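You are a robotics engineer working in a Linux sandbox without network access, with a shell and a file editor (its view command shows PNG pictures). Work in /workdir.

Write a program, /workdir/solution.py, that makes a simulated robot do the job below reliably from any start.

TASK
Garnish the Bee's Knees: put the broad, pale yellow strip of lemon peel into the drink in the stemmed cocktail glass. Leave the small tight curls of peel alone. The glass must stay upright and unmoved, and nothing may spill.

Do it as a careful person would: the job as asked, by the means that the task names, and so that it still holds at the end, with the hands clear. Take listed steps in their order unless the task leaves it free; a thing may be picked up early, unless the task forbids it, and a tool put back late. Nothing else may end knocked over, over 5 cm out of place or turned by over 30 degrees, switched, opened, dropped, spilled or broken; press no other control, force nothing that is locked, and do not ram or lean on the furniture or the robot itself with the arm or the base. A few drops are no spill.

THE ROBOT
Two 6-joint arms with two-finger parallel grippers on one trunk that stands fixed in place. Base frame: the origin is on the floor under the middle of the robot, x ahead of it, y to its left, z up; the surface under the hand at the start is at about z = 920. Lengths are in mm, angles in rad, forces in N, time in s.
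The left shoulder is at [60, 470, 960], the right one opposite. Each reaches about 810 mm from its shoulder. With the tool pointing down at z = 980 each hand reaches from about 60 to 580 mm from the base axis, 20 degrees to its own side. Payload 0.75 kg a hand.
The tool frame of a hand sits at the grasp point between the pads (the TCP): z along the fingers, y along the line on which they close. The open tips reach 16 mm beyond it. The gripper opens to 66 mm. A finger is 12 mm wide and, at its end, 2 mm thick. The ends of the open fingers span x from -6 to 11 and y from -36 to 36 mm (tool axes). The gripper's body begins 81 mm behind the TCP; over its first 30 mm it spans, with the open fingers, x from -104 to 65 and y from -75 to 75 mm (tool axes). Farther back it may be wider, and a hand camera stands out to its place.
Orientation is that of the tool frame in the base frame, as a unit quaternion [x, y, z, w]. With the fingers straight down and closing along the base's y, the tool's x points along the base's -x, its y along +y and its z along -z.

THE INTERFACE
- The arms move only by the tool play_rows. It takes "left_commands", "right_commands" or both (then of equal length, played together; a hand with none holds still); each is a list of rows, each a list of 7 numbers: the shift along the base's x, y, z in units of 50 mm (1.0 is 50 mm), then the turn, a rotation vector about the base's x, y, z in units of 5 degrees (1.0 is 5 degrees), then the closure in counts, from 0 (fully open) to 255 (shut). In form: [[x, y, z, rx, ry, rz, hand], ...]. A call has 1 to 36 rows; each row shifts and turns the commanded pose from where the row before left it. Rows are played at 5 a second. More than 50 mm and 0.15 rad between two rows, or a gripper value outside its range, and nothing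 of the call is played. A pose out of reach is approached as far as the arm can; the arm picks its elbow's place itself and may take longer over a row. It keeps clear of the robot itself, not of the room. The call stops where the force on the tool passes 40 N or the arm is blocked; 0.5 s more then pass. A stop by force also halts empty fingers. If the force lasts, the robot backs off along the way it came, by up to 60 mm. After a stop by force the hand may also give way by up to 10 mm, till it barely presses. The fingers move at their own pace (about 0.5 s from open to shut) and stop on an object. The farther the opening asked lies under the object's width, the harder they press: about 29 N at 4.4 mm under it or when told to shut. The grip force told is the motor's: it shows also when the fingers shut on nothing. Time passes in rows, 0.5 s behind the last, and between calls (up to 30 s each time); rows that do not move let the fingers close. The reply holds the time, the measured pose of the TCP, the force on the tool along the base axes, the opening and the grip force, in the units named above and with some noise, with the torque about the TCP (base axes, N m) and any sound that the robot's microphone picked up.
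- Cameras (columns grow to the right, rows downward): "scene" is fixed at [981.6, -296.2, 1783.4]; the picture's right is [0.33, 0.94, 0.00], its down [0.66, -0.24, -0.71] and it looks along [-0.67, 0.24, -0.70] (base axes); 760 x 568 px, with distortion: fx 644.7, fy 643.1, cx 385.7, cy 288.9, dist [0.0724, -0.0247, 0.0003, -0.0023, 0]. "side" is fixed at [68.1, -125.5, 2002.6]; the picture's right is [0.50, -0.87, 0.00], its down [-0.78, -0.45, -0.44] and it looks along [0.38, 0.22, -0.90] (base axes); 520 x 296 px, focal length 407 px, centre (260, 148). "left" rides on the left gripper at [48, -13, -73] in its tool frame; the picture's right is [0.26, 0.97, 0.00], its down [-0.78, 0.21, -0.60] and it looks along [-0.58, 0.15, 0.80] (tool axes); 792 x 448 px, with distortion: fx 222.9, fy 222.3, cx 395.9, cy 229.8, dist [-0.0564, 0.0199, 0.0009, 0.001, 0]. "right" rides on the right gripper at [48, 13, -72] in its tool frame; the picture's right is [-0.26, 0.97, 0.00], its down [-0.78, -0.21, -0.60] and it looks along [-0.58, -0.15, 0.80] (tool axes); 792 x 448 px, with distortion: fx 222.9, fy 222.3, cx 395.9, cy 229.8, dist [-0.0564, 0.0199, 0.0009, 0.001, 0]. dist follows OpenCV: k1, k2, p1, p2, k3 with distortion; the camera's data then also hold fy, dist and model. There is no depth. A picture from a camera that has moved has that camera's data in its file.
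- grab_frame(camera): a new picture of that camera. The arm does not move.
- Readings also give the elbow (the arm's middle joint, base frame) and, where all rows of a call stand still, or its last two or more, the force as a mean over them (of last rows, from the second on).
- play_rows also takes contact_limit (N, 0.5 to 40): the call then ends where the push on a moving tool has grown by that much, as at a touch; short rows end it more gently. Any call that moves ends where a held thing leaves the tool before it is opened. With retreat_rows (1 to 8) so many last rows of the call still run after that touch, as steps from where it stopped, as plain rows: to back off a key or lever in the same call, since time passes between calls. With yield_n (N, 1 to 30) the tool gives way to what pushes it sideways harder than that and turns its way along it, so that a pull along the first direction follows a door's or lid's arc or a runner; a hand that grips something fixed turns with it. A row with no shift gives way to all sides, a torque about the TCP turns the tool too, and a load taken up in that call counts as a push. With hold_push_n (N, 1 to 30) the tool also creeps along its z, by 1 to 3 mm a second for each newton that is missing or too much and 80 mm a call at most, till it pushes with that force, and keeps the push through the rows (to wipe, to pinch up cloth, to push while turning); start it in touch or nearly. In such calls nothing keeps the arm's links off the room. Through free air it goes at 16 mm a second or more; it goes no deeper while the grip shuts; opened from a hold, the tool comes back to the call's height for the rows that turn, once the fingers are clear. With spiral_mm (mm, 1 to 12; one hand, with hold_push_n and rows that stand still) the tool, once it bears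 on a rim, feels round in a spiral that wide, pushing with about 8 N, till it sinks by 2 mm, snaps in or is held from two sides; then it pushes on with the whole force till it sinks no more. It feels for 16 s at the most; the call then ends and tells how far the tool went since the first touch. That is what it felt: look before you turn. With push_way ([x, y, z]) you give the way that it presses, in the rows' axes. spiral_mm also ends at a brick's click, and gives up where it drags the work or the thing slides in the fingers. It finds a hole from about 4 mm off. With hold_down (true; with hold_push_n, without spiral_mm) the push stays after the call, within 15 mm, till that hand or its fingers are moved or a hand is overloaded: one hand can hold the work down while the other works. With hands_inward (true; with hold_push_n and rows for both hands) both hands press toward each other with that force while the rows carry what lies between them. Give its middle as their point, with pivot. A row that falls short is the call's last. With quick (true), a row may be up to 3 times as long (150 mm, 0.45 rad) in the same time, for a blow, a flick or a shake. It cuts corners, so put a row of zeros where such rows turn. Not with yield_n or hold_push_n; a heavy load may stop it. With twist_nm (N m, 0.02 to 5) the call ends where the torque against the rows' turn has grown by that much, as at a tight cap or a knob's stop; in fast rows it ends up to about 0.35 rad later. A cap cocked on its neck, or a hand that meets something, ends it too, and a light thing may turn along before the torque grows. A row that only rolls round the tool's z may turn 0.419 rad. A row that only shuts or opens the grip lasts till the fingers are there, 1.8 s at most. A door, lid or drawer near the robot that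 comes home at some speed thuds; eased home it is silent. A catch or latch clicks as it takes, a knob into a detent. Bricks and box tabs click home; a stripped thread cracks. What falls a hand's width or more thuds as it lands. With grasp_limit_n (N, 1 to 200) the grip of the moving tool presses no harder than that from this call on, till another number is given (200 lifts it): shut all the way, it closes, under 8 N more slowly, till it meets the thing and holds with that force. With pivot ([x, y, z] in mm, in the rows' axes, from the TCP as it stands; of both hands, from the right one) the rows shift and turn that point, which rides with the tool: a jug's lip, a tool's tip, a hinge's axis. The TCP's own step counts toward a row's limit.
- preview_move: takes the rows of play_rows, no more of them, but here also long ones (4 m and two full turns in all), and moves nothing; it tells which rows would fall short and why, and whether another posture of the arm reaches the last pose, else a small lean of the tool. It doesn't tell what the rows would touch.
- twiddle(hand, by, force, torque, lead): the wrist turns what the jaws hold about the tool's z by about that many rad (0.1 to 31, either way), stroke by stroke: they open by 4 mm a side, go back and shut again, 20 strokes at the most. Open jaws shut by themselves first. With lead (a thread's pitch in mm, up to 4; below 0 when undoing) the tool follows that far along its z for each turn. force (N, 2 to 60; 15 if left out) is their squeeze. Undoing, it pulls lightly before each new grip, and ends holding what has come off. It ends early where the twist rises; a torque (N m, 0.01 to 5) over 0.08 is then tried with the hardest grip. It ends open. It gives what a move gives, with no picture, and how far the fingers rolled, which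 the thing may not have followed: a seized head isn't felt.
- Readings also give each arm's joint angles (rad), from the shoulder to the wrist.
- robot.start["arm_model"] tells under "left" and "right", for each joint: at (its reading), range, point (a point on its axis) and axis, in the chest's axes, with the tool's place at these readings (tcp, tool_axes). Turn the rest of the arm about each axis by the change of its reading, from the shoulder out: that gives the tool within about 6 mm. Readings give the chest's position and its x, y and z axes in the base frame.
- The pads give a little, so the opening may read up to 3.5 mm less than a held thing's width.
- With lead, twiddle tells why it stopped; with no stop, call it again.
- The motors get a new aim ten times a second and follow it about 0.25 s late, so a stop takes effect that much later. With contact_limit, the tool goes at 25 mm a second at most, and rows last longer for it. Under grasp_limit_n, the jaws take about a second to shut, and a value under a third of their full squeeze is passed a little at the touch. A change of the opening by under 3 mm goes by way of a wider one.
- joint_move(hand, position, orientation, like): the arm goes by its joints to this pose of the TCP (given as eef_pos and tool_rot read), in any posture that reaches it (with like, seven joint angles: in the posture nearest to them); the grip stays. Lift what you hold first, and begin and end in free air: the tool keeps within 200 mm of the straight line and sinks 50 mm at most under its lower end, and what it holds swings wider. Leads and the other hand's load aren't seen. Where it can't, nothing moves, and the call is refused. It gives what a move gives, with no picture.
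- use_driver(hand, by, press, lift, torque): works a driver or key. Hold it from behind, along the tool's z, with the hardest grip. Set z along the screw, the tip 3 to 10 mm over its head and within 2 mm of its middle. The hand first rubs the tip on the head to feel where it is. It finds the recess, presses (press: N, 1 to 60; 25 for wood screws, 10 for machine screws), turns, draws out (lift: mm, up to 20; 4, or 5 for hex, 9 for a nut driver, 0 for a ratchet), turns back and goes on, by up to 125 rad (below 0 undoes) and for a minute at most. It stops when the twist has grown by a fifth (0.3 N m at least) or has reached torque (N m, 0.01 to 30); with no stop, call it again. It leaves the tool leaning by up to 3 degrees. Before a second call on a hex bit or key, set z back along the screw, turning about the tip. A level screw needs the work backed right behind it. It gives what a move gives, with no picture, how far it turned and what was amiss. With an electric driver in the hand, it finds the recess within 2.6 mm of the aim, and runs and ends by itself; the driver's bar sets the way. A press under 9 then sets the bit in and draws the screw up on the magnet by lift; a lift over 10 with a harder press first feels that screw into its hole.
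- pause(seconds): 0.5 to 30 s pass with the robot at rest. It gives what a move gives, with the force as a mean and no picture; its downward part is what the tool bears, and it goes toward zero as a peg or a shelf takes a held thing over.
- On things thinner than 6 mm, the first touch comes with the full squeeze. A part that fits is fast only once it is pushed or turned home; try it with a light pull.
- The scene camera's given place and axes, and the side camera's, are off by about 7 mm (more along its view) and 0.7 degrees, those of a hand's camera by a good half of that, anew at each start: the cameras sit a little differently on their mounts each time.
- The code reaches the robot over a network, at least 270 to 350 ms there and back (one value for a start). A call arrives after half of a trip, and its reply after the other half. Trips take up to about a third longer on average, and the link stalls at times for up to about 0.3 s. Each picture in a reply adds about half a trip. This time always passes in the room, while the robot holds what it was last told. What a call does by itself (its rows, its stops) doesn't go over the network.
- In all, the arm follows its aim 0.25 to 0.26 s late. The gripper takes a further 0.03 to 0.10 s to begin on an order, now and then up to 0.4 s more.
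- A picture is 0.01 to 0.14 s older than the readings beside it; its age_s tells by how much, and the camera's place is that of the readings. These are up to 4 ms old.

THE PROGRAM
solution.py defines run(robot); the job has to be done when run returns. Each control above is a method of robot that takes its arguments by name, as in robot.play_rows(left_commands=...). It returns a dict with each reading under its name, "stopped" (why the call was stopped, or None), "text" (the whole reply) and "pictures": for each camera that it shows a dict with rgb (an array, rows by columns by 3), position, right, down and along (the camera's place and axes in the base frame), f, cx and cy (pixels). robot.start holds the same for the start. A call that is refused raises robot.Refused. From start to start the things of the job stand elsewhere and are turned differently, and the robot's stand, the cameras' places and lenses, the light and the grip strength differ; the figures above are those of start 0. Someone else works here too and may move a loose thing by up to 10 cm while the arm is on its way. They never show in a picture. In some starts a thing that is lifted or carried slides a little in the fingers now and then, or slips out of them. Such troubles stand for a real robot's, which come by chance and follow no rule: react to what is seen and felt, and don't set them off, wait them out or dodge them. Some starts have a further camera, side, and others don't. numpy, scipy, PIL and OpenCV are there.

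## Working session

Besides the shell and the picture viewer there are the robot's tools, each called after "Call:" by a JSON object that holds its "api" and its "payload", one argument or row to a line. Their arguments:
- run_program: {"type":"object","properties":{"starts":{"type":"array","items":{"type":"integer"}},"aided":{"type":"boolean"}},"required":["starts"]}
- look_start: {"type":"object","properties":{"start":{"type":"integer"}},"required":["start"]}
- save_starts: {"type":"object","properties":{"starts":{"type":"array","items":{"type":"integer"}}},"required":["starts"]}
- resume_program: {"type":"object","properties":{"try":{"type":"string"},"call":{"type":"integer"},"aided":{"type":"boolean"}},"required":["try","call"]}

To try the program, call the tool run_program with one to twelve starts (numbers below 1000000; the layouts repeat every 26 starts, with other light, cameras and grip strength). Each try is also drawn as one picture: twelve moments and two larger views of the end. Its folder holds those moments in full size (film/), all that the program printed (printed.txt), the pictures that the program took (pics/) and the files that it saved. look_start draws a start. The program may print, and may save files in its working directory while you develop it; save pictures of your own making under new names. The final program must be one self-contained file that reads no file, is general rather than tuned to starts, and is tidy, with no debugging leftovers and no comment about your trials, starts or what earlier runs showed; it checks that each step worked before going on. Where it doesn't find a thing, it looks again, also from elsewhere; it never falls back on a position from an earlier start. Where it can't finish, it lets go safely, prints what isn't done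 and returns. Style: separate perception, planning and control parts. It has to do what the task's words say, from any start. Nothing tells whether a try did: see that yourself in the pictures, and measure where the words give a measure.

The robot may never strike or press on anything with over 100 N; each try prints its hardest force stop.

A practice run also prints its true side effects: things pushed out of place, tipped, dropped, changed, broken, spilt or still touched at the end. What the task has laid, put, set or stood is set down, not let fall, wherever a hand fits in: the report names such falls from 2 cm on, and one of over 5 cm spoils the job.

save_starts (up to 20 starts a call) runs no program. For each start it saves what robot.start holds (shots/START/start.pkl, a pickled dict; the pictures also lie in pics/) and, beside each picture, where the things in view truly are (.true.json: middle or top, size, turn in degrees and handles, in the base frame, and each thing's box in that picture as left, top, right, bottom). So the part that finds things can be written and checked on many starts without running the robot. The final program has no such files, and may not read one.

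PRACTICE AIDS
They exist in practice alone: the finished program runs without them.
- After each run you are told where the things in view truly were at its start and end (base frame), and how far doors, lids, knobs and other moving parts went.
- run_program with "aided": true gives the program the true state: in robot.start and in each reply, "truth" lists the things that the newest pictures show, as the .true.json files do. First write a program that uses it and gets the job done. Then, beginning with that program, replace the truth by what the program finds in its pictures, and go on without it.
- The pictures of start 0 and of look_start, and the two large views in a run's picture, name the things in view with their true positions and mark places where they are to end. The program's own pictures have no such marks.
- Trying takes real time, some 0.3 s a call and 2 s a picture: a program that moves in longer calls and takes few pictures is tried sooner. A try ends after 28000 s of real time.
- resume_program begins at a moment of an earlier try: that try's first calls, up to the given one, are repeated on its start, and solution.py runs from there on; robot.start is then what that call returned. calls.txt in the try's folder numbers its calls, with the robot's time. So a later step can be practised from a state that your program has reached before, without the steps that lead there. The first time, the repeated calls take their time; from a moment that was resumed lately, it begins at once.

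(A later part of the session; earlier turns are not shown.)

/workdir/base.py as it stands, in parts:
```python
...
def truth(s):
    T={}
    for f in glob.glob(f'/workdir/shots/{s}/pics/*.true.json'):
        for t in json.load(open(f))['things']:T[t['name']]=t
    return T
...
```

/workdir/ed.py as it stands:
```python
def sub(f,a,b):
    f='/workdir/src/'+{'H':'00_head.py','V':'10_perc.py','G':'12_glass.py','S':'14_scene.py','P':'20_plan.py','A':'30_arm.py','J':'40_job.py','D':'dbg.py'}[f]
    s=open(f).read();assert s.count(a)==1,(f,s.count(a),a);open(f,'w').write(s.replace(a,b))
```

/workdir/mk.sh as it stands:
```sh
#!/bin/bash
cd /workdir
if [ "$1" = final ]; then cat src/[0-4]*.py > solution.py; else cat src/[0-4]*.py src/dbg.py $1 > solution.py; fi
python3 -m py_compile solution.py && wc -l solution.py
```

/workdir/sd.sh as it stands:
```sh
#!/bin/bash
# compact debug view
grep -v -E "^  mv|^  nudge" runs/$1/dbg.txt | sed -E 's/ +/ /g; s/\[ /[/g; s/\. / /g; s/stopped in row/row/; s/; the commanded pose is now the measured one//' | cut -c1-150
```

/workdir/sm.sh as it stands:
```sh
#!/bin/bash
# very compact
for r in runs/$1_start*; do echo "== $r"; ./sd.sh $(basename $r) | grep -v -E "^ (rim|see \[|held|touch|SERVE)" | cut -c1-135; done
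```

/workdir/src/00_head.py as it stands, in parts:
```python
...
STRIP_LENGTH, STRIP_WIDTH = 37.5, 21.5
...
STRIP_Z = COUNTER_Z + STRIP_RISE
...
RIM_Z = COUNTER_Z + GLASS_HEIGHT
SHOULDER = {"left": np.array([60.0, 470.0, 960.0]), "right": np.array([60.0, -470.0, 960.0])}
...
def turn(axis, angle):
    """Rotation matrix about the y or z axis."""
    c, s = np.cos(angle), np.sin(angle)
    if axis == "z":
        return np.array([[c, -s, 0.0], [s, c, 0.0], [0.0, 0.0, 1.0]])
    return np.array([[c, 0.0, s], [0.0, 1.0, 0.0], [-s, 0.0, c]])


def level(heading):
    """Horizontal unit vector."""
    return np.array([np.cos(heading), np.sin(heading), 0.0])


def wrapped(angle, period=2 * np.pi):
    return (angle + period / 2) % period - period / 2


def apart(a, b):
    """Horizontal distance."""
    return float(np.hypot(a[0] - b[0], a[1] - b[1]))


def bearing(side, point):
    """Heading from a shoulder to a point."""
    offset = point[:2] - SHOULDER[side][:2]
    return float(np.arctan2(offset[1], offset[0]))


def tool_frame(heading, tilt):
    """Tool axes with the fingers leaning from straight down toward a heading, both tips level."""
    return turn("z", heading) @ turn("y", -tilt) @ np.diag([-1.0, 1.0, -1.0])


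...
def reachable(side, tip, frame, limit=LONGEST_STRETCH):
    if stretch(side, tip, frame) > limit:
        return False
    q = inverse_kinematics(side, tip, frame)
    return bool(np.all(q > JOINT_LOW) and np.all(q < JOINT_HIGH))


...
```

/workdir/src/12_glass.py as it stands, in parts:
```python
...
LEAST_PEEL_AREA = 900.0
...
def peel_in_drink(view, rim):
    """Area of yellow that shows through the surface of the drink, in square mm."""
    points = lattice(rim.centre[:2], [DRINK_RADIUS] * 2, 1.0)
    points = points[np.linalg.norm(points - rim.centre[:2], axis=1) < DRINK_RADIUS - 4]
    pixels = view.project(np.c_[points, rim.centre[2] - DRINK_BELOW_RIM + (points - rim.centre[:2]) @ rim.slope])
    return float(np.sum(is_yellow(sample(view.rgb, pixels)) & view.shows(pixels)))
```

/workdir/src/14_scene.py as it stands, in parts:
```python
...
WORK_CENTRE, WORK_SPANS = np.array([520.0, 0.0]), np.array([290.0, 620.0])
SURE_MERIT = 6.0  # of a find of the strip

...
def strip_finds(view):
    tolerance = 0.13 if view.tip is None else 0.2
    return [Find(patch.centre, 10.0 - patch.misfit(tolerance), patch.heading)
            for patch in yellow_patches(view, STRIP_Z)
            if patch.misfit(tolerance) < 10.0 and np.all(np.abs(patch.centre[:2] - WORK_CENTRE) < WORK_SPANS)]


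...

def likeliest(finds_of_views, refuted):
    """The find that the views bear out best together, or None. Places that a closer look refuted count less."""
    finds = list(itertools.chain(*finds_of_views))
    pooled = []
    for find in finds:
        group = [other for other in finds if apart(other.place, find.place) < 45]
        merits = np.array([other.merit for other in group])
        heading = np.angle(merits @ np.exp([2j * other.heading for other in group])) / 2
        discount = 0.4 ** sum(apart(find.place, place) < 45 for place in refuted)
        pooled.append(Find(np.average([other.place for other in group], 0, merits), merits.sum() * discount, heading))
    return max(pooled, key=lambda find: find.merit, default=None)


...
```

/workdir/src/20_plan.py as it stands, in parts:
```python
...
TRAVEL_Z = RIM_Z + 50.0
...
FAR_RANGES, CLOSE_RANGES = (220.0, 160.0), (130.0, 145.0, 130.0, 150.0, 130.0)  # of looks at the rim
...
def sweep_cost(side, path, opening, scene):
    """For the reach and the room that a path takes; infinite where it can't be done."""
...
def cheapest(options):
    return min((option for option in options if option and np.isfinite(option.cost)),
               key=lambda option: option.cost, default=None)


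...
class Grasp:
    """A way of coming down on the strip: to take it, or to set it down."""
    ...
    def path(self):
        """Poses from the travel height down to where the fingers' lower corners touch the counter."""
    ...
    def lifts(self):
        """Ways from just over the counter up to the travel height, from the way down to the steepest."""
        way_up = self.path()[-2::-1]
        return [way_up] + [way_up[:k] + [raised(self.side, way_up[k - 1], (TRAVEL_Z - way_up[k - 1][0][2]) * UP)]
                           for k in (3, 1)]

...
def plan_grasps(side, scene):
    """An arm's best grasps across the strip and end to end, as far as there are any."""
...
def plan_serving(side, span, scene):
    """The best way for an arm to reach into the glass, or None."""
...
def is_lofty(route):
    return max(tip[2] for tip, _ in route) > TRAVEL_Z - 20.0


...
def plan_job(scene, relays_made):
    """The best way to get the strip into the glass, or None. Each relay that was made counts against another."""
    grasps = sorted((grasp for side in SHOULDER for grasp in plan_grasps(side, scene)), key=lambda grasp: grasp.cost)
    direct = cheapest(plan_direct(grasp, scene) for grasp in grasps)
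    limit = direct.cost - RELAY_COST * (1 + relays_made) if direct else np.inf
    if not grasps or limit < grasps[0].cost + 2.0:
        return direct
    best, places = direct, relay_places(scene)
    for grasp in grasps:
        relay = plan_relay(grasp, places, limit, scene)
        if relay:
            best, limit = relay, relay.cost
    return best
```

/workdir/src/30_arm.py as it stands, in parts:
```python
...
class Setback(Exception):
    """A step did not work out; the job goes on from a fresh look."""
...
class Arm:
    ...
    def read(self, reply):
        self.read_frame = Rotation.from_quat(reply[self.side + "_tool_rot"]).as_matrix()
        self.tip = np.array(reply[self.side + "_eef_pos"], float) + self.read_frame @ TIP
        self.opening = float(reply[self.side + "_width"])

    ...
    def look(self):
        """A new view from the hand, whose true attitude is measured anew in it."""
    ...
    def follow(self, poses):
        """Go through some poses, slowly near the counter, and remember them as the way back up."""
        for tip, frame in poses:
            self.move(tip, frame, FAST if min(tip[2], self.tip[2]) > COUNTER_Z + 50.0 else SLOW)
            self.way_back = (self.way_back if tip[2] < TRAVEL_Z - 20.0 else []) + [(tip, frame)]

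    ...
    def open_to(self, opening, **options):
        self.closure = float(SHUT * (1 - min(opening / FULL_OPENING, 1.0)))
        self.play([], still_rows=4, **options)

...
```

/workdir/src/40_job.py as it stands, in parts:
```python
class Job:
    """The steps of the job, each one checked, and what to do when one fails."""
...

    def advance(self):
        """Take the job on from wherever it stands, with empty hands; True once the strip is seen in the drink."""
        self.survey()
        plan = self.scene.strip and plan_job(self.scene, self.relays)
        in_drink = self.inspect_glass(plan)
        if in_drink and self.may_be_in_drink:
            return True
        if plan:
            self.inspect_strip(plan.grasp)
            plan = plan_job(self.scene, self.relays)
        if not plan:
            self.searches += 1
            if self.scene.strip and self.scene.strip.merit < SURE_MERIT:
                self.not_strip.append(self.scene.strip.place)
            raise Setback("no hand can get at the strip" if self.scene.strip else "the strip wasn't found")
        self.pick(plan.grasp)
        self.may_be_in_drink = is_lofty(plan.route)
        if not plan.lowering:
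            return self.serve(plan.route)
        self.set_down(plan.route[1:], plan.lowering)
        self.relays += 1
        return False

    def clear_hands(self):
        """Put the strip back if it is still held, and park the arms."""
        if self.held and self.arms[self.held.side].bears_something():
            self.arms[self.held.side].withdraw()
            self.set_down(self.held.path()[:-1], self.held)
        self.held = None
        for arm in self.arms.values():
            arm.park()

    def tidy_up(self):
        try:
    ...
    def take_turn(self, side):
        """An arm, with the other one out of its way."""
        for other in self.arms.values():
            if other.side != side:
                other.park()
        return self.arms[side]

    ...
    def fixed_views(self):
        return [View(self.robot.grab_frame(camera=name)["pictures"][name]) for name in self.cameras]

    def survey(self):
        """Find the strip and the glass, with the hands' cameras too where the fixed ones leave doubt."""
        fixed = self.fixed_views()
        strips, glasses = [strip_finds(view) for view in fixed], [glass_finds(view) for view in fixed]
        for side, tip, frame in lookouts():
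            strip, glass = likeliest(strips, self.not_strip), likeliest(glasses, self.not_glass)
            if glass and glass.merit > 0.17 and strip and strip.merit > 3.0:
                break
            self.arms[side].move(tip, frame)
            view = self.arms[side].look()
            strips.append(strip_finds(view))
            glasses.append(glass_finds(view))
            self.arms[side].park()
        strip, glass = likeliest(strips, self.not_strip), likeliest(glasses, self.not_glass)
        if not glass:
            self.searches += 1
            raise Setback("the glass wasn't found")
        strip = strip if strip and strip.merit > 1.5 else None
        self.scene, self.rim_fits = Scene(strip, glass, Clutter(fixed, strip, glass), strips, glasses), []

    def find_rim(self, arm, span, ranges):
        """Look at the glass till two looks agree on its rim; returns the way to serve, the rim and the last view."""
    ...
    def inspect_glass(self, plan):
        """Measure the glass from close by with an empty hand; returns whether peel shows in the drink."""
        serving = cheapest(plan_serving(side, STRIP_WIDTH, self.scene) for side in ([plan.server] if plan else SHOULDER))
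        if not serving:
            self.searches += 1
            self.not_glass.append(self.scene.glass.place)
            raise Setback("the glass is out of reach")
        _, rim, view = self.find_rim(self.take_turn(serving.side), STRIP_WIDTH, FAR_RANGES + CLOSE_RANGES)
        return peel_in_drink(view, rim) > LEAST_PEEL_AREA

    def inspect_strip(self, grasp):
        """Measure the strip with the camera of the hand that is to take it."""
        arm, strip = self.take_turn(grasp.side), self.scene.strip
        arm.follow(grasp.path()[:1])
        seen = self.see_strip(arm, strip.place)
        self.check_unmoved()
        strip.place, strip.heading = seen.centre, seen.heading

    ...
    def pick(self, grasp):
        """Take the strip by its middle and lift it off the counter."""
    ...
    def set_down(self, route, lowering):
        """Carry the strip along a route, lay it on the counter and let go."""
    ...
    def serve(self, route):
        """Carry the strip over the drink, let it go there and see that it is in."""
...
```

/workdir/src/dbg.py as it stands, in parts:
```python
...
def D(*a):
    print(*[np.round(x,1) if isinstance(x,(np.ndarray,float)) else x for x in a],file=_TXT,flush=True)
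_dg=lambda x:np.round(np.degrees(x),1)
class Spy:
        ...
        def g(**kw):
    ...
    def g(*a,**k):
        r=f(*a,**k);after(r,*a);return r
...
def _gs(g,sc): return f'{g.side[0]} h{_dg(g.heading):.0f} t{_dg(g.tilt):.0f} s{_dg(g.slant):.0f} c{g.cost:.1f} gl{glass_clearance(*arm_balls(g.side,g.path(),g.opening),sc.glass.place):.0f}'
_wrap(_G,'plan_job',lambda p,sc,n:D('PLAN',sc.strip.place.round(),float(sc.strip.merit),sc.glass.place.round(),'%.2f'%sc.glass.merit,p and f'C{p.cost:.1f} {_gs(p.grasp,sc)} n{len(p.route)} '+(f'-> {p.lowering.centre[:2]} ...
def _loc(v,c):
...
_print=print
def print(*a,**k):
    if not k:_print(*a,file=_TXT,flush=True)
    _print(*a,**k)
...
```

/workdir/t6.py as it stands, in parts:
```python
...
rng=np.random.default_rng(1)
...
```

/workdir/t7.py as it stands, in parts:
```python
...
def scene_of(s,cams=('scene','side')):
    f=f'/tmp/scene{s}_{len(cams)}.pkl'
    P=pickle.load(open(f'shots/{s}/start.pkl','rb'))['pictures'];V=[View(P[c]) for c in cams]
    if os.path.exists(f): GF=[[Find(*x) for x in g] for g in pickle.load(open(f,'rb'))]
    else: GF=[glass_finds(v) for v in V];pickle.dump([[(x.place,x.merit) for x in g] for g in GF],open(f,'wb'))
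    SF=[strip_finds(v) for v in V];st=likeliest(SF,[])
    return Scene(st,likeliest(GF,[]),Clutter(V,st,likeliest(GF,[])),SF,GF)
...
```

```bash
cd /workdir && ./sm.sh 028 | head -60; grep -B8 -A3 '!!' runs/028_start28/dbg.txt | cut -c1-120; grep ' held' runs/028_start*/dbg.txt | cut -c6-70
```

```text
== runs/028_start28
PLAN [645 189 924.] 16.6 [661 -159 1038.] 0.78 C17.5 l h20 t45 s30 c9.6 gl204 n2 -> [420 0.] l h-82 t45 s0 c0.8 gl219
 drink 1.0
PLAN [630 176 920.] 16.6 [655 -165 1026.] 0.78 C12.2 l h-31 t40 s80 c3.1 gl261 n2 -> [510 30.] l h-27 t40 s90 c1.2 gl177
 DOWN [0.7 -0 -1.8] tip [-4.4 -0.4 -0.5] roll -0.2 h 48 0.07
 TRUE 35 twist [630.0, 176.0, 924.0]
 shut 35 37.7
 TRUE 41 twist [515.0, 31.0, 924.0]
PLAN [526 35 924.] 14.7 [661 -159 1038.] 0.78 C5.2 r h54 t40 s0 c0.9 gl94 n3 
 drink 0.0
PLAN [519 23 913.] 14.7 [658 -164 1026.] 0.78 C4.8 r h55 t40 s0 c0.7 gl91 n3 
 DOWN [-0.4 0.4 -0.5] tip [-5.3 0.8 0.8] roll -0.2 h 55 0.08
 shut 83 21.2
 TRUE 89 twist [667.0, -68.0, 924.0]
 !! 89 ['heard: thud', 'row 11 (right hand): the held thing left the tool']
Looking again, as the right arm stopped (row 11 (right hand): the held thing left the tool).
PLAN [680 -64 924.] 19.0 [661 -159 1038.] 0.78 None
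 drink 0.0
Looking again, as no hand can get at the strip.
PLAN [680 -64 924.] 18.9 [661 -159 1038.] 0.77 None
 drink 0.0
Looking again, as no hand can get at the strip.
PLAN [680 -64 924.] 19.0 [661 -159 1038.] 0.76 None
 drink 0.0
Looking again, as no hand can get at the strip.
PLAN [680 -64 924.] 18.9 [661 -159 1038.] 0.77 None
 drink 0.0
Looking again, as no hand can get at the strip.
Not done: the strip of peel was not seen to end in the drink.
== runs/028_start30
PLAN [588 -9 924.] 17.0 [625 -239 1038.] 1.03 C5.3 r h25 t45 s0 c2.0 gl91 n3 
 drink 0.0
PLAN [590 -0 922.] 17.0 [623 -231 1033.] 1.03 C8.0 r h21 t45 s0 c3.1 gl94 n3 
 DOWN [0.5 0.1 -1.5] tip [-3.8 1.8 -0.5] roll -0.2 h 201 0.07
 shut 35 21.1
 TRUE 47 twist [621.0, -233.0, 997.0]
 drink 3767.0
Done: the strip of peel is in the drink.
== runs/028_start32
PLAN [418 212 924.] 16.4 [470 129 1038.] 0.83 C2.9 l h-96 t35 s0 c0.9 gl29 n3 
 drink 0.0
PLAN [413 218 921.] 16.4 [465 131 1037.] 0.83 C3.1 l h-99 t35 s0 c1.0 gl31 n3 
 DOWN [-0.5 -0.7 0.3] tip [-3.2 -0.7 2 ] roll 0.4 h 80 0.05
 shut 36 21.0
 TRUE 48 twist [465.0, 134.0, 997.0]
 drink 2358.0
Done: the strip of peel is in the drink.
== runs/028_start33
PLAN [419 196 924.] 16.5 [502 90 1038.] 0.65 C3.3 l h30 t35 s0 c0.7 gl34 n3 
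 drink 0.0
PLAN [413 199 924.] 16.5 [497 93 1036.] 0.65 C3.3 l h31 t35 s0 c0.7 gl32 n3 
 DOWN [-0.2 -0.2 -0.5] tip [-4.8 0.9 1.1] roll 0.4 h 31 0.07
 shut 35 21.1
 TRUE 47 twist [499.0, 91.0, 997.0]
 drink 2021.0
Done: the strip of peel is in the drink.
== runs/028_start34
PLAN [449 109 924.] 14.3 [651 -135 1038.] 0.81 C5.1 l h-51 t20 s0 c0.0 gl198 n2 -> [420 30.] l h-81 t20 s0 c0.3 gl180
 drink 0.0
PLAN [450 111 924.] 14.3 [652 -131 1036.] 0.81 C5.1 l h-51 t20 s0 c0.0 gl195 n2 -> [420 30.] l h-81 t20 s0 c0.3 gl178
  nudge 6.7 [522.2  27.8 913. ] 42.9 F [-2.8 -1.4  2.9]
 touch 80 err [ 0.8  0.6 -0.2] F [-2.8 -1.4  2.9]
 DOWN [-0.4  0.4 -0.5] tip [-5.3  0.8  0.8] roll -0.2 h 55 0.08
 shut 83 21.2
  mv 85 r [523  26 931] err [-1.  -1.  -5.2] F 27 st 562 w 21.5
 held 87 [397.6 184.4] 21.5
  mv 88 r [ 479  -16 1088] err [-0.2  2.3  0.9] F 8 st 568 w 21.5
   TRUE 89 twist [667.0, -68.0, 924.0]
   !! 89 ['heard: thud', 'stopped in row 11 (right hand): the held thing left the tool; the commanded pose is now the me
Looking again, as the right arm stopped (stopped in row 11 (right hand): the held thing left the tool; the commanded pos
  mv 91 r [ 479  -16 1088] err [-3.3 -1.4 15.5] F 31 st 568 w 0.0
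  mv 92 r [ 300 -470 1140] err [0.1 0.1 2.4] F 9 st 465 w 0.0
028_start28/dbg.txt: held 39 [409.6 186.5] 38.3
028_start28/dbg.txt: held 87 [397.6 184.4] 21.5
028_start28/dbg.txt:   !! 89 ['heard: thud', 'stopped in row 11 (
028_start28/dbg.txt:Looking again, as the right arm stopped (stop
028_start30/dbg.txt: held 39 [385.1 187.2] 21.5
028_start30/dbg.txt: held 43 [384.7 186.6] 21.5
028_start32/dbg.txt: held 40 [392.1 180.7] 21.3
028_start32/dbg.txt: held 44 [392.1 180.6] 21.3
028_start33/dbg.txt: held 39 [401.1 197.2] 21.4
028_start33/dbg.txt: held 43 [401.4 196.9] 21.4
028_start34/dbg.txt: held 40 [406.9 183.4] 21.3
028_start34/dbg.txt: held 89 [382.2 198. ] 21.3
028_start34/dbg.txt: held 95 [382.7 198.4] 21.3
028_start37/dbg.txt: held 40 [388.7 193.7] 21.4
028_start37/dbg.txt: held 44 [389.4 193.1] 21.4
```

```bash
cd /workdir && cat > exp14.py <<'E'

def _run(robot):
    global HOLD_FORCE
    J=Job(robot);arm=J.arms['left'];total=0
    for k in range(9):
        HOLD_FORCE=FORCES[k%len(FORCES)];L=0
        try:
            J.clear_hands();J.survey()
            if not J.scene.strip: break
            G=plan_grasps('left',J.scene)
            if not G: break
            J.inspect_strip(G[0]);g=plan_grasps('left',J.scene)[0];J.pick(g)
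            if g.endwise:
                lo=Grasp('left',np.array([470,340,STRIP_Z]),-1.0,g.tilt,np.pi/2);J.set_down([lo.path()[-2]],lo);continue
            print('RES hold',HOLD_FORCE,'w',arm.opening,'F',robot.last['left_grip_force'],'tilt',_dg(g.tilt))
            P=[(np.array([480.,y,TRAVEL_Z]),tool_frame(-0.3,max(g.tilt,.3))) for y in(430.,290.)]
            for i,p in enumerate([g.lifts()[-1][-1]]+P*10):
                t0=arm.tip
                try: arm.follow([p])
                finally: L+=np.linalg.norm(arm.tip-t0)
                if i%5==4: arm.look()
            print('RES kept',round(L));J.held.centre=np.array([470,340,STRIP_Z]);J.held.heading=-.3
        except Setback as e:
            t=arm.tip
            for c in J.cameras: robot.grab_frame(camera=c)
            T=np.array(robot.truth['twist']['centre']);print('RES lost after',round(L),'at',t.round(),'landed',(turn('z',0.3)@(T-t)).round(),str(e)[:60])
FORCES=[1.0]
E
./mk.sh exp14.py
```

```text
1494 solution.py
```

Call:
{"api": "run_program", "payload": {
  "starts": [7],
  "aided": true
}}

```text
start 7: the program ran to its end; ended at 758 s after 398 calls; force stops 0; side effects: none; picture: runs/029_start7/film.png
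truly, at the start (base frame, mm): broad lemon twist middle [415.0, 199.0, 924.0], turned 31.0 degrees; cocktail glass middle [498.0, 91.0, 979.0], turned 134.0 degrees; lemon wedge middle [423.0, -448.0, 940.0]; cutting board middle [480.0, -450.0, 926.0], turned -90.0 degrees; lemon half middle [515.0, -490.0, 951.0], turned -50.0 degrees; lemon half middle [505.0, -405.0, 951.0], turned -90.0 degrees; coaster middle [410.0, -730.0, 923.0], turned -85.0 degrees; small funnel middle [615.0, -660.0, 964.0], turned -90.0 degrees; gin bottle cap middle [720.0, 195.0, 1218.0], turned -120.0 degrees; lemon twist middle [394.0, -108.0, 932.0], turned -79.0 degrees; lemon twist middle [426.0, -111.0, 932.0], turned -90.0 degrees
truly, at the end (base frame, mm): broad lemon twist middle [501.0, 425.0, 924.0], turned -28.0 degrees; cocktail glass middle [498.0, 91.0, 979.0], turned 134.0 degrees; jigger middle [615.0, 535.0, 978.0], turned -90.0 degrees; lemon wedge middle [423.0, -448.0, 940.0]; honey syrup bottle stopper middle [727.0, 325.0, 1034.0], turned to -63.8 degrees (shut 0.0, open 180.0); cocktail strainer middle [475.0, 680.0, 925.0], turned 110.0 degrees; cutting board middle [480.0, -450.0, 926.0], turned -90.0 degrees; lemon half middle [515.0, -490.0, 951.0], turned -50.0 degrees; lemon half middle [505.0, -405.0, 951.0], turned -90.0 degrees; cocktail shaker middle [755.0, 515.0, 995.0], turned -90.0 degrees; honey syrup bottle middle [748.0, 292.0, 1014.0], turned -103.0 degrees; lemon juice bottle stopper middle [779.0, 320.0, 1029.0], turned to -157.3 degrees (shut 0.0, open 180.0); lemon juice bottle middle [780.0, 356.0, 1014.0], turned -80.0 degrees; gin bottle middle [720.0, 195.0, 1072.0], turned -120.0 degrees; gin bottle cap middle [720.0, 195.0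, 1218.0], turned -120.0 degrees; coaster middle [410.0, -730.0, 923.0], turned -85.0 degrees
truly, parts that move: honey syrup bottle stopper turns from 0 (shut) to 180 (open) degrees: -63.8 at the start, -63.8 to -63.8 on the way, -63.8 at the end; honey syrup bottle bail turns from 0 (shut) to 170 (open) degrees: 160.2 at the start, 160.2 to 160.2 on the way, 160.2 at the end; honey syrup bottle lever turns from 0 (shut) to 135 (open) degrees: 25 at the start, 25 to 25 on the way, 25 at the end; lemon juice bottle lever turns from 0 (shut) to 135 (open) degrees: 24.3 at the start, 24.3 to 24.3 on the way, 24.3 at the end; lemon juice bottle bail turns from 0 (shut) to 170 (open) degrees: 168.1 at the start, 168.1 to 168.1 on the way, 168.1 at the end; lemon juice bottle stopper turns from 0 (shut) to 180 (open) degrees: -157.3 at the start, -157.3 to -157.3 on the way, -157.3 at the end
RES hold 1.0 w 21.6 F 3.6 tilt 30.0
RES lost after 323 at [ 463.  366. 1091.] landed [  94.  -59. -167.] the left arm stopped (stopped in row 10 (left hand): the hel
RES hold 1.0 w 21.6 F 3.3 tilt 20.0
RES kept 2940
RES hold 1.0 w 21.6 F 2.4 tilt 30.0
RES lost after 925 at [ 478.  292. 1087.] landed [  26.   -5. -163.] the left arm stopped (stopped in row 8 (left hand): the held
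RES hold 1.0 w 21.6 F 2.9 tilt 10.0
RES lost after 488 at [ 478.  339. 1089.] landed [  58.   36. -165.] the left arm stopped (stopped in row 5 (left hand): the held
RES hold 1.0 w 21.6 F 2.9 tilt 20.0
RES lost after 510 at [ 478.  429. 1089.] landed [  48.   11. -165.] the left arm stopped (stopped in row 8 (left hand): the held
RES hold 1.0 w 21.6 F 2.5 tilt 40.0
RES lost after 607 at [ 481.  306. 1079.] landed [ -63.    3. -155.] the left arm stopped (stopped in row 8 (left hand): the held
RES hold 1.0 w 21.6 F 2.5 tilt 10.0
RES lost after 958 at [ 479.  292. 1088.] landed [  42.   -4. -164.] the left arm stopped (stopped in row 8 (left hand): the held
RES hold 1.0 w 21.6 F 3.0 tilt 20.0
RES lost after 1194 at [ 485.  373. 1086.] landed [  21.    6. -162.] the left arm stopped (stopped in row 5 (left hand): the held
RES hold 1.0 w 21.6 F 2.3 tilt 10.0
RES lost after 491 at [ 480.  430. 1088.] landed [  21.    1. -164.] the left arm stopped (stopped in row 8 (left hand): the held
```

```bash
cd /workdir && grep -n -E "held|!!|RES" runs/029_start7/dbg.txt | sed -E 's/; the comm.*//; s/the left arm stop.*//; s/stopped in //' | cut -c1-90 | head -48; sed -n 52,72p runs/029_start7/calls.txt | tr '\n' ';'
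```

```text
18: held 31 [395.3 195.8] 21.6
19:RES hold 1.0 w 21.6 F 3.6 tilt 30.0
22:   !! 33 ['heard: thud', 'row 10 (left hand): the held thing left the tool
23:RES lost after 323 at [ 463.  366. 1091.] landed [  94.  -59. -167.] 
42: held 68 [396.7 192.9] 21.6
43:RES hold 1.0 w 21.6 F 3.3 tilt 20.0
49: held 75 [396.8 192.7] 21.6
55: held 82 [396.6 192.7] 21.6
61: held 89 [396.8 192.5] 21.6
67: held 96 [396.7 192.5] 21.6
69:RES kept 2940
103: held 141 [395.3 194.8] 21.6
104:RES hold 1.0 w 21.6 F 2.4 tilt 30.0
110: held 148 [396.5 190.6] 21.6
113:   !! 150 ['heard: thud', 'row 8 (left hand): the held thing left the tool
114:RES lost after 925 at [ 478.  292. 1087.] landed [  26.   -5. -163.] 
134: held 185 [395.9 194.6] 21.6
135:RES hold 1.0 w 21.6 F 2.9 tilt 10.0
140:   !! 189 ['heard: thud', 'row 5 (left hand): the held thing left the tool
141:RES lost after 488 at [ 478.  339. 1089.] landed [  58.   36. -165.] 
160: held 224 [395.5 196.2] 21.6
161:RES hold 1.0 w 21.6 F 2.9 tilt 20.0
166:   !! 228 ['heard: thud', 'row 8 (left hand): the held thing left the tool
167:RES lost after 510 at [ 478.  429. 1089.] landed [  48.   11. -165.] 
185: held 262 [395.2 196.9] 21.6
186:RES hold 1.0 w 21.6 F 2.5 tilt 40.0
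192:   !! 267 ['heard: thud', 'row 8 (left hand): the held thing left the tool
193:RES lost after 607 at [ 481.  306. 1079.] landed [ -63.    3. -155.] 
212: held 302 [395.1 196.8] 21.6
213:RES hold 1.0 w 21.6 F 2.5 tilt 10.0
219: held 309 [395.6 196.2] 21.6
222:   !! 311 ['heard: thud', 'row 8 (left hand): the held thing left the tool
223:RES lost after 958 at [ 479.  292. 1088.] landed [  42.   -4. -164.] 
242: held 346 [396.4 193.2] 21.6
243:RES hold 1.0 w 21.6 F 3.0 tilt 20.0
249: held 353 [396.8 192.6] 21.6
254:   !! 357 ['heard: thud', 'row 5 (left hand): the held thing left the tool
255:RES lost after 1194 at [ 485.  373. 1086.] landed [  21.    6. -162.] 
275: held 392 [396.7 192.2] 21.6
276:RES hold 1.0 w 21.6 F 2.3 tilt 10.0
281:   !! 396 ['heard: thud', 'row 8 (left hand): the held thing left the tool
282:RES lost after 491 at [ 480.  430. 1088.] landed [  21.    1. -164.] 
52 106.0 s play_rows;53 106.4 s grab_frame;54 107.2 s grab_frame;55 107.8 s grab_frame;56 115.4 s play_rows;57 116.4 s play_rows;58 116.8 s grab_frame;59 119.6 s play_rows;60 121.0 s play_rows;61 122.5 s play_rows;62 123.6 s play_rows;63 124.0 s grab_frame;64 127.9 s play_rows;65 129.2 s play_rows;66 130.6 s play_rows;67 131.7 s play_rows;68 132.1 s grab_frame;69 136.6 s play_rows;70 139.3 s play_rows;71 141.8 s play_rows;72 144.3 s play_rows;
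```

```bash
cd /workdir && cat > t20.py <<'E'
from t7 import *
def feas(sc,p,h,tilts,offs,opening=None,mincl=6):
    for off in offs:
      for side in SHOULDER:
        b=bearing(side,p)
        if apart(p,SHOULDER[side])>790: continue
        for dh in sorted(range(-110,111,10),key=abs):
            hd=b+np.radians(dh)
            for t in tilts:
                g=Grasp(side,p,hd,np.radians(t),wrapped(h-hd,np.pi))
                for q in([p] if not off else [p+s*off*level(h) for s in(1,-1)]):
                    g.centre=q
                    if sweep_cost(side,g.path(),g.opening if opening is None else opening,sc)<30: return True
    return False
def job(a):
    s,k=a;rng=np.random.default_rng(k*100+s);sc=scene_of(s);G=sc.glass.place;pl=PL[s]
    T=np.array([t for t,_ in pl]);seg=np.linalg.norm(np.diff(T,axis=0),axis=1);u=rng.uniform(0,seg.sum());i=np.searchsorted(np.cumsum(seg),u);f=1-(np.cumsum(seg)[i]-u)/seg[i]
    tip=T[i]+f*(T[i+1]-T[i]);F=pl[i+(f>.5)][1];hd=np.arctan2(-F[0,1],F[1,1]);fall=np.sqrt((tip[2]-920)/168)
    e=(rng.choice([1,1,1,-1])*rng.uniform(15,100)*level(hd)+rng.normal(0,20)*level(hd+1.57))*fall
    if tip[2]>RIM_Z and apart(tip+0.35*e,G)<38: return s,'drink',seg.sum()
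    p=tip+e;p[2]=STRIP_Z;h=rng.uniform(0,3.14)
    if apart(p,G)<60 and tip[2]>RIM_Z: p=np.r_[G[:2]+(p-G)[:2]/apart(p,G)*rng.uniform(45,100),STRIP_Z]
    A=(45,35,20,0)
    if feas(sc,p,h,A,[0]): return s,'ok',seg.sum()
    if feas(sc,p,h,(50,),[0]): return s,'t50',seg.sum()
    if feas(sc,p,h,(50,)+A,[0,11],0.): return s,'drag',seg.sum()
    return s,'lost',seg.sum()
PL={}
for s in range(13):
    sc=scene_of(s);p=plan_job(sc,0)
    if p.lowering:
        sc.strip.place=p.lowering.centre;sc.strip.heading=p.lowering.heading+p.lowering.slant;p=plan_job(sc,9)
    PL[s]=p.route
R=mp.Pool(2).map(job,[(s,k) for s in range(13) for k in range(24)])
from collections import Counter
for s in range(13): print(s,round([r[2] for r in R if r[0]==s][0]),dict(Counter(r[1] for r in R if r[0]==s)))
print(Counter(r[1] for r in R))
E
OMP_NUM_THREADS=1 timeout 570 python3 t20.py
```

```text
0 303 {'ok': 23, 'drink': 1}
1 301 {'ok': 19, 'drink': 5}
2 375 {'ok': 21, 'drink': 3}
3 410 {'ok': 21, 'drink': 3}
4 377 {'ok': 20, 'drag': 1, 'drink': 2, 't50': 1}
5 314 {'ok': 18, 'drink': 6}
6 247 {'ok': 19, 'drink': 5}
7 282 {'ok': 22, 'drink': 2}
8 446 {'ok': 23, 'lost': 1}
9 310 {'ok': 23, 'drink': 1}
10 247 {'drink': 3, 'ok': 19, 'drag': 2}
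11 261 {'ok': 23, 'drink': 1}
12 373 {'ok': 23, 'drink': 1}
Counter({'ok': 274, 'drink': 33, 'drag': 3, 't50': 1, 'lost': 1})
```

```bash
cd /workdir && python3 - <<'E'
from ed import *
s=open('src/40_job.py').read()
a=s.index('    def advance(self):');b=s.index('    def clear_hands(self):')
s=s[:a]+'''    def advance(self):
        """Take the job on from wherever it stands, with empty hands; True once the strip is seen in the drink."""
        self.survey()
        plan = plan_job(self.scene, self.relays)
        rim, view = self.inspect_glass(plan)
        if self.may_be_in_drink and peel_in_drink(view, rim) > LEAST_PEEL_AREA:
            return True
        plan = self.close_plan(plan, view)
        self.pick(plan.grasp)
        self.may_be_in_drink, self.not_strip, self.searches = is_lofty(plan.route), [], 0
        if not plan.lowering:
            return self.serve(plan.route)
        self.set_down(plan.route[1:], plan.lowering)
        self.relays += 1
        return False

    def close_plan(self, plan, view_of_glass):
        """A plan that rests on a hand's own view of the strip, from a rough one or none."""
        scene = self.scene
        if not plan:
            scene.strip = likeliest([strip_finds(view_of_glass)], self.not_strip, LEAST_MERIT) or scene.strip
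            plan = plan_job(scene, self.relays)
        if plan:
            self.inspect_strip(plan.grasp)
            plan = plan_job(scene, self.relays)
        if not plan:
            self.searches += 1
            if scene.strip and scene.strip.merit < SURE_MERIT:
                self.not_strip.append(scene.strip.place)
            raise Setback("no hand can get at the strip" if scene.strip else "the strip wasn't found")
        return plan

'''+s[b:]
open('src/40_job.py','w').write(s)
sub('J','''        strip, glass = likeliest(strips, self.not_strip), likeliest(glasses, self.not_glass)
        if not glass:''','''        strip, glass = likeliest(strips, self.not_strip, LEAST_MERIT), likeliest(glasses, self.not_glass)
        if not glass:''')
sub('J','''        strip = strip if strip and strip.merit > 1.5 else None
''','')
sub('J','''            strip, glass = likeliest(strips, self.not_strip), likeliest(glasses, self.not_glass)
            if glass and glass.merit > 0.17 and strip and strip.merit > 3.0:
''','''            if likeliest(strips, self.not_strip, 3.0) and likeliest(glasses, self.not_glass, 0.17):
''')
sub('J','''returns whether peel shows in the drink."""
        serving = cheapest(plan_serving(side, STRIP_WIDTH, self.scene) for side in ([plan.server] if plan else SHOULDER))
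''','''returns its rim and the last view."""
        sides = [plan.server] if plan else SHOULDER
        serving = cheapest(plan_serving(side, STRIP_WIDTH, self.scene) for side in sides)
''')
sub('J','''        _, rim, view = self.find_rim(self.take_turn(serving.side), STRIP_WIDTH, FAR_RANGES + CLOSE_RANGES)
        return peel_in_drink(view, rim) > LEAST_PEEL_AREA
''','''        return self.find_rim(self.take_turn(serving.side), STRIP_WIDTH, FAR_RANGES + CLOSE_RANGES)[1:]
''')
sub('S','SURE_MERIT = 6.0  # of a find of the strip','LEAST_MERIT, SURE_MERIT = 1.5, 6.0  # of a find of the strip')
sub('S','def likeliest(finds_of_views, refuted):','def likeliest(finds_of_views, refuted, least_merit=0.0):')
sub('S','return max(pooled, key=lambda find: find.merit, default=None)','return max((find for find in pooled if find.merit > least_merit), key=lambda find: find.merit, default=None)')
sub('P','''    grasps = sorted((grasp for side in SHOULDER''','''    if not scene.strip:
        return None
    grasps = sorted((grasp for side in SHOULDER''')
sub('D',"D('PLAN',sc.strip.place.round(),float(sc.strip.merit),","D('PLAN',sc.strip and sc.strip.place.round(),sc.strip and float(sc.strip.merit),")
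E
cat > exp15.py <<'E'

_serve=Job.serve;_N=[0]
def _drop(s,route):
    if _N[0]>=5: return _serve(s,route)
    _N[0]+=1
    arm=s.arms[s.held.side];G=s.scene.glass.place;rng=np.random.default_rng(int(G[0])*10+_N[0])
    arm.follow(route[1:-1]);tip,frame=route[-1]
    while True:
        a=bearing(arm.side,G)+np.pi+rng.uniform(-2.2,2.2);p=np.r_[G[:2],TRAVEL_Z]+rng.uniform(66,100)*level(a)
        if reachable(arm.side,p,frame,575): break
    arm.follow([(p,frame)]);arm.open_to(40);s.held=None
    s.fixed_views();T=s.robot.truth['twist'];c=np.array(T['centre'])-s.robot.truth['glass']['centre']
    _print('DROP r',round(np.hypot(*c[:2])),'dir',round(np.degrees(wrapped(np.arctan2(c[1],c[0])-bearing(arm.side,G)))),'z',T['centre'][2]);D('DROP',T['centre'])
    return False
Job.serve=_drop;Job.MOST_ROUNDS=16
E
./mk.sh exp15.py
```

```text
1491 solution.py
```

Call:
{"api": "run_program", "payload": {
  "starts": [31,36,29,27],
  "aided": true
}}

```text
start 31: the program ran to its end; ended at 960 s after 510 calls; force stops 0; side effects: none; picture: runs/030_start31/film.png
truly, at the start (base frame, mm): broad lemon twist middle [356.0, 64.0, 924.0], turned 136.0 degrees; cocktail glass middle [490.0, 160.0, 979.0], turned -63.0 degrees; lemon wedge middle [373.0, -448.0, 940.0]; cutting board middle [430.0, -450.0, 926.0], turned -90.0 degrees; lemon half middle [465.0, -490.0, 951.0], turned -50.0 degrees; lemon half middle [455.0, -405.0, 951.0], turned -90.0 degrees; lemon twist middle [312.0, -217.0, 932.0], turned -90.0 degrees; lemon twist middle [280.0, -214.0, 932.0], turned -79.0 degrees; garnish dish middle [311.0, -210.0, 929.0], turned -90.0 degrees; lemon twist middle [296.0, -202.0, 932.0], turned -89.0 degrees; coaster middle [360.0,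 -730.0, 923.0], turned -85.0 degrees; lemon middle [521.0, -244.0, 953.0]; small funnel middle [565.0, -660.0, 964.0], turned -90.0 degrees; gin bottle cap middle [670.0, 195.0, 1218.0], turned -120.0 degrees; lemon dish middle [506.0, -220.0, 939.0], turned -90.0 degrees; lemon middle [498.0, -195.0, 951.0]
truly, at the end (base frame, mm): broad lemon twist middle [487.0, 161.0, 997.0], turned -36.0 degrees; cocktail glass middle [490.0, 160.0, 979.0], turned -63.0 degrees; lemon wedge middle [373.0, -448.0, 940.0]; cutting board middle [430.0, -450.0, 926.0], turned -90.0 degrees; lemon half middle [465.0, -490.0, 951.0], turned -50.0 degrees; lemon half middle [455.0, -405.0, 951.0], turned -90.0 degrees; cocktail strainer middle [425.0, 680.0, 925.0], turned 110.0 degrees; jigger middle [565.0, 535.0, 978.0], turned -90.0 degrees; lemon twist middle [312.0, -217.0, 932.0], turned -90.0 degrees; lemon twist middle [280.0, -214.0, 932.0], turned -79.0 degrees; garnish dish middle [311.0, -210.0, 929.0], turned -90.0 degrees; lemon twist middle [296.0, -202.0, 932.0], turned -89.0 degrees; coaster middle [360.0, -730.0, 923.0], turned -85.0 degrees; lemon middle [521.0, -244.0, 953.0]; small funnel middle [565.0, -660.0, 964.0], turned -90.0 degrees; lemon dish middle [506.0, -220.0, 939.0], turned -90.0 degrees
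truly, parts that move: honey syrup bottle lever turns from 0 (shut) to 135 (open) degrees: 25 at the start, 25 to 25 on the way, 25 at the end; honey syrup bottle bail turns from 0 (shut) to 170 (open) degrees: 160.2 at the start, 160.2 to 160.2 on the way, 160.2 at the end; honey syrup bottle stopper turns from 0 (shut) to 180 (open) degrees: -63.8 at the start, -63.8 to -63.8 on the way, -63.8 at the end; lemon juice bottle lever turns from 0 (shut) to 135 (open) degrees: 24.3 at the start, 24.3 to 24.3 on the way, 24.3 at the end; lemon juice bottle bail turns from 0 (shut) to 170 (open) degrees: 168.1 at the start, 168.1 to 168.1 on the way, 168.1 at the end; lemon juice bottle stopper turns from 0 (shut) to 180 (open) degrees: -157.3 at the start, -157.3 to -157.3 on the way, -157.3 at the end
DROP r 115 dir -62 z 924.0
Looking again, as the fingers didn't get the strip by its middle.
Looking again, as the fingers didn't get the strip by its middle.
DROP r 92 dir -82 z 924.0
DROP r 92 dir -96 z 924.0
Looking again, as the left arm stopped (stopped in row 9 (left hand): the held thing left the tool; the commanded pose is now the measured one).
DROP r 144 dir -178 z 924.0
Done: the strip of peel is in the drink.

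start 36: the program ran to its end; ended at 683 s after 304 calls; force stops 0; side effects: cocktail twist is still touched; picture: runs/030_start36/film.png
truly, at the start (base frame, mm): broad lemon twist middle [485.0, 204.0, 924.0], turned -66.0 degrees; cocktail glass middle [456.0, 107.0, 979.0], turned 146.0 degrees; lemon wedge middle [423.0, -448.0, 940.0]; cutting board middle [480.0, -450.0, 926.0], turned -90.0 degrees; lemon half middle [505.0, -405.0, 951.0], turned -90.0 degrees; lemon half middle [515.0, -490.0, 951.0], turned -50.0 degrees; lemon twist middle [355.0, -214.0, 932.0], turned -79.0 degrees; lemon twist middle [387.0, -217.0, 932.0], turned -90.0 degrees; lemon twist middle [371.0, -202.0, 932.0], turned -89.0 degrees; garnish dish middle [386.0, -210.0, 929.0], turned -90.0 degrees; coaster middle [410.0, -730.0, 923.0], turned -85.0 degrees; small funnel middle [615.0, -660.0, 964.0], turned -90.0 degrees; lemon middle [596.0, -244.0, 953.0]; lemon dish middle [581.0, -220.0, 939.0], turned -90.0 degrees; lemon middle [573.0, -195.0, 951.0]; gin bottle cap middle [720.0, 195.0, 1218.0], turned -120.0 degrees
truly, at the end (base frame, mm): cocktail glass middle [456.0, 107.0, 979.0], turned 146.0 degrees; lemon wedge middle [423.0, -448.0, 940.0]; cutting board middle [480.0, -450.0, 926.0], turned -90.0 degrees; lemon half middle [505.0, -405.0, 951.0], turned -90.0 degrees; lemon half middle [515.0, -490.0, 951.0], turned -50.0 degrees; lemon twist middle [355.0, -214.0, 932.0], turned -79.0 degrees; cocktail strainer middle [475.0, 680.0, 925.0], turned 110.0 degrees; lemon twist middle [387.0, -217.0, 932.0], turned -90.0 degrees; lemon twist middle [371.0, -202.0, 932.0], turned -89.0 degrees; garnish dish middle [386.0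, -210.0, 929.0], turned -90.0 degrees; coaster middle [410.0, -730.0, 923.0], turned -85.0 degrees; jigger middle [615.0, 535.0, 978.0], turned -90.0 degrees; small funnel middle [615.0, -660.0, 964.0], turned -90.0 degrees; lemon middle [596.0, -244.0, 953.0]; lemon dish middle [581.0, -220.0, 939.0], turned -90.0 degrees; lemon middle [573.0, -195.0, 951.0]
truly, parts that move: honey syrup bottle lever turns from 0 (shut) to 135 (open) degrees: 25 at the start, 25 to 25 on the way, 25 at the end; honey syrup bottle bail turns from 0 (shut) to 170 (open) degrees: 160.2 at the start, 160.2 to 160.2 on the way, 160.2 at the end; honey syrup bottle stopper turns from 0 (shut) to 180 (open) degrees: -63.8 at the start, -63.8 to -63.8 on the way, -63.8 at the end; lemon juice bottle lever turns from 0 (shut) to 135 (open) degrees: 24.3 at the start, 24.3 to 24.3 on the way, 24.3 at the end; lemon juice bottle bail turns from 0 (shut) to 170 (open) degrees: 168.1 at the start, 168.1 to 168.1 on the way, 168.1 at the end; lemon juice bottle stopper turns from 0 (shut) to 180 (open) degrees: -157.3 at the start, -157.3 to -157.3 on the way, -157.3 at the end; empty swing-top bottle stopper turns from 0 (shut) to 180 (open) degrees: -0 at the start, -0 to -0 on the way, -0 at the end; empty swing-top bottle bail turns from 0 (shut) to 170 (open) degrees: -0 at the start, -0 to -0 on the way, -0 at the end
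DROP r 431 dir -136 z 144.0
Looking again, as the hand's camera doesn't show the strip where it was seen.
Looking again, as the hand's camera doesn't show the strip where it was seen.
Looking again, as the hand's camera doesn't show the strip where it was seen.
Looking again, as the strip wasn't found.
Looking again, as the strip wasn't found.
Looking again, as the strip wasn't found.
Looking again, as the hand's camera doesn't show the strip where it was seen.
Looking again, as the hand's camera doesn't show the strip where it was seen.
Looking again, as the strip wasn't found.
Not done: the strip of peel was not seen to end in the drink.

start 29: the program ran to its end; ended at 732 s after 385 calls; force stops 0; side effects: none; picture: runs/030_start29/film.png
truly, at the start (base frame, mm): broad lemon twist middle [334.0, 151.0, 924.0], turned 180.0 degrees; cocktail glass middle [573.0, -114.0, 979.0], turned 133.0 degrees; lemon wedge middle [373.0, -498.0, 940.0]; lemon half middle [455.0, -455.0, 951.0], turned -90.0 degrees; cutting board middle [430.0, -500.0, 926.0], turned -90.0 degrees; lemon half middle [465.0, -540.0, 951.0], turned -50.0 degrees; cocktail strainer middle [425.0, 630.0, 925.0], turned 110.0 degrees; lemon twist middle [401.0, -264.0, 932.0], turned -79.0 degrees; jigger middle [565.0, 485.0, 978.0], turned -90.0 degrees; lemon twist middle [433.0, -267.0, 932.0], turned -90.0 degrees; lemon twist middle [417.0, -252.0, 932.0], turned -89.0 degrees; garnish dish middle [432.0, -260.0, 929.0], turned -90.0 degrees; coaster middle [360.0, -780.0, 923.0], turned -85.0 degrees; shaker lid middle [705.0, 465.0, 1097.0], turned -90.0 degrees; small funnel middle [565.0, -710.0, 964.0], turned -90.0 degrees; ice cube middle [645.0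, 618.0, 962.0], turned 93.0 degrees
truly, at the end (base frame, mm): broad lemon twist middle [545.0, -84.0, 925.0], turned -25.0 degrees; cocktail glass middle [573.0, -114.0, 979.0], turned 133.0 degrees; lemon wedge middle [373.0, -498.0, 940.0]; lemon half middle [455.0, -455.0, 951.0], turned -90.0 degrees; cutting board middle [430.0, -500.0, 926.0], turned -90.0 degrees; lemon half middle [465.0, -540.0, 951.0], turned -50.0 degrees; cocktail strainer middle [425.0, 630.0, 925.0], turned 110.0 degrees; lemon twist middle [401.0, -264.0, 932.0], turned -79.0 degrees; lemon twist middle [433.0, -267.0, 932.0], turned -90.0 degrees; jigger middle [565.0, 485.0, 978.0], turned -90.0 degrees; lemon twist middle [417.0, -252.0, 932.0], turned -89.0 degrees; garnish dish middle [432.0, -260.0, 929.0], turned -90.0 degrees; coaster middle [360.0, -780.0, 923.0], turned -85.0 degrees; small funnel middle [565.0, -710.0, 964.0], turned -90.0 degrees; shaker lid middle [705.0, 465.0, 1097.0], turned -90.0 degrees; empty swing-top bottle stopper middle [705.0, -595.0, 1113.0], turned to -0.0 degrees (shut 0.0, open 180.0)
truly, parts that move: honey syrup bottle lever turns from 0 (shut) to 135 (open) degrees: 25 at the start, 25 to 25 on the way, 25 at the end; empty swing-top bottle stopper turns from 0 (shut) to 180 (open) degrees: -0 at the start, -0 to -0 on the way, -0 at the end; honey syrup bottle stopper turns from 0 (shut) to 180 (open) degrees: -63.8 at the start, -63.8 to -63.8 on the way, -63.8 at the end; honey syrup bottle bail turns from 0 (shut) to 170 (open) degrees: 160.2 at the start, 160.2 to 160.2 on the way, 160.2 at the end; lemon juice bottle bail turns from 0 (shut) to 170 (open) degrees: 168.1 at the start, 168.1 to 168.1 on the way, 168.1 at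 the end; empty swing-top bottle bail turns from 0 (shut) to 170 (open) degrees: -0 at the start, -0 to -0 on the way, -0 at the end
Looking again, as the right arm stopped (stopped in row 7 (right hand): the held thing left the tool; the commanded pose is now the measured one).
Looking again, as the right arm stopped (stopped in row 4 (right hand): the held thing left the tool; the commanded pose is now the measured one).
Looking again, as the fingers didn't get the strip by its middle.
DROP r 92 dir 142 z 924.0
Looking again, as the right arm stopped (stopped in row 11 (right hand): the held thing left the tool; the commanded pose is now the measured one).
Looking again, as the fingers didn't get the strip by its middle.
Looking again, as no hand can get at the strip.
Looking again, as no hand can get at the strip.
Looking again, as no hand can get at the strip.
Looking again, as no hand can get at the strip.
Not done: the strip of peel was not seen to end in the drink.

start 27: the program ran to its end; ended at 490 s after 273 calls; force stops 0; side effects: none; picture: runs/030_start27/film.png
truly, at the start (base frame, mm): broad lemon twist middle [471.0, 139.0, 924.0], turned -79.0 degrees; cocktail glass middle [518.0, -14.0, 979.0], turned -170.0 degrees; lemon wedge middle [423.0, -498.0, 940.0]; cutting board middle [480.0, -500.0, 926.0], turned -90.0 degrees; lemon half middle [505.0, -455.0, 951.0], turned -90.0 degrees; lemon half middle [515.0, -540.0, 951.0], turned -50.0 degrees; cocktail strainer middle [475.0, 630.0, 925.0], turned 110.0 degrees; jigger middle [615.0, 485.0, 978.0], turned -90.0 degrees; lemon twist middle [394.0, -152.0, 932.0], turned -79.0 degrees; coaster middle [410.0, -780.0, 923.0], turned -85.0 degrees; lemon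 twist middle [426.0, -155.0, 932.0], turned -90.0 degrees; lemon twist middle [410.0, -140.0, 932.0], turned -89.0 degrees; garnish dish middle [425.0, -148.0, 929.0], turned -90.0 degrees; small funnel middle [615.0, -710.0, 964.0], turned -90.0 degrees
truly, at the end (base frame, mm): broad lemon twist middle [521.0, -15.0, 997.0], turned -44.0 degrees; cocktail glass middle [518.0, -14.0, 979.0], turned -170.0 degrees; lemon wedge middle [423.0, -498.0, 940.0]; cutting board middle [480.0, -500.0, 926.0], turned -90.0 degrees; lemon half middle [505.0, -455.0, 951.0], turned -90.0 degrees; lemon half middle [515.0, -540.0, 951.0], turned -50.0 degrees; cocktail strainer middle [475.0, 630.0, 925.0], turned 110.0 degrees; jigger middle [615.0, 485.0, 978.0], turned -90.0 degrees; lemon twist middle [394.0, -152.0, 932.0], turned -79.0 degrees; coaster middle [410.0, -780.0, 923.0], turned -85.0 degrees; lemon twist middle [426.0, -155.0, 932.0], turned -90.0 degrees; lemon twist middle [410.0, -140.0, 932.0], turned -89.0 degrees; garnish dish middle [425.0, -148.0, 929.0], turned -90.0 degrees; small funnel middle [615.0, -710.0, 964.0], turned -90.0 degrees
truly, parts that move: honey syrup bottle lever turns from 0 (shut) to 135 (open) degrees: 25 at the start, 25 to 25 on the way, 25 at the end; honey syrup bottle stopper turns from 0 (shut) to 180 (open) degrees: -63.8 at the start, -63.8 to -63.8 on the way, -63.8 at the end; honey syrup bottle bail turns from 0 (shut) to 170 (open) degrees: 160.2 at the start, 160.2 to 160.2 on the way, 160.2 at the end; lemon juice bottle lever turns from 0 (shut) to 135 (open) degrees: 24.3 at the start, 24.3 to 24.3 on the way, 24.3 at the end; lemon juice bottle bail turns from 0 (shut) to 170 (open) degrees: 168.1 at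 the start, 168.1 to 168.1 on the way, 168.1 at the end; lemon juice bottle stopper turns from 0 (shut) to 180 (open) degrees: -157.3 at the start, -157.3 to -157.3 on the way, -157.3 at the end
DROP r 116 dir -165 z 924.0
DROP r 96 dir 140 z 924.0
DROP r 100 dir -176 z 924.0
DROP r 114 dir -173 z 924.0
DROP r 104 dir -126 z 924.0
Done: the strip of peel is in the drink.
```

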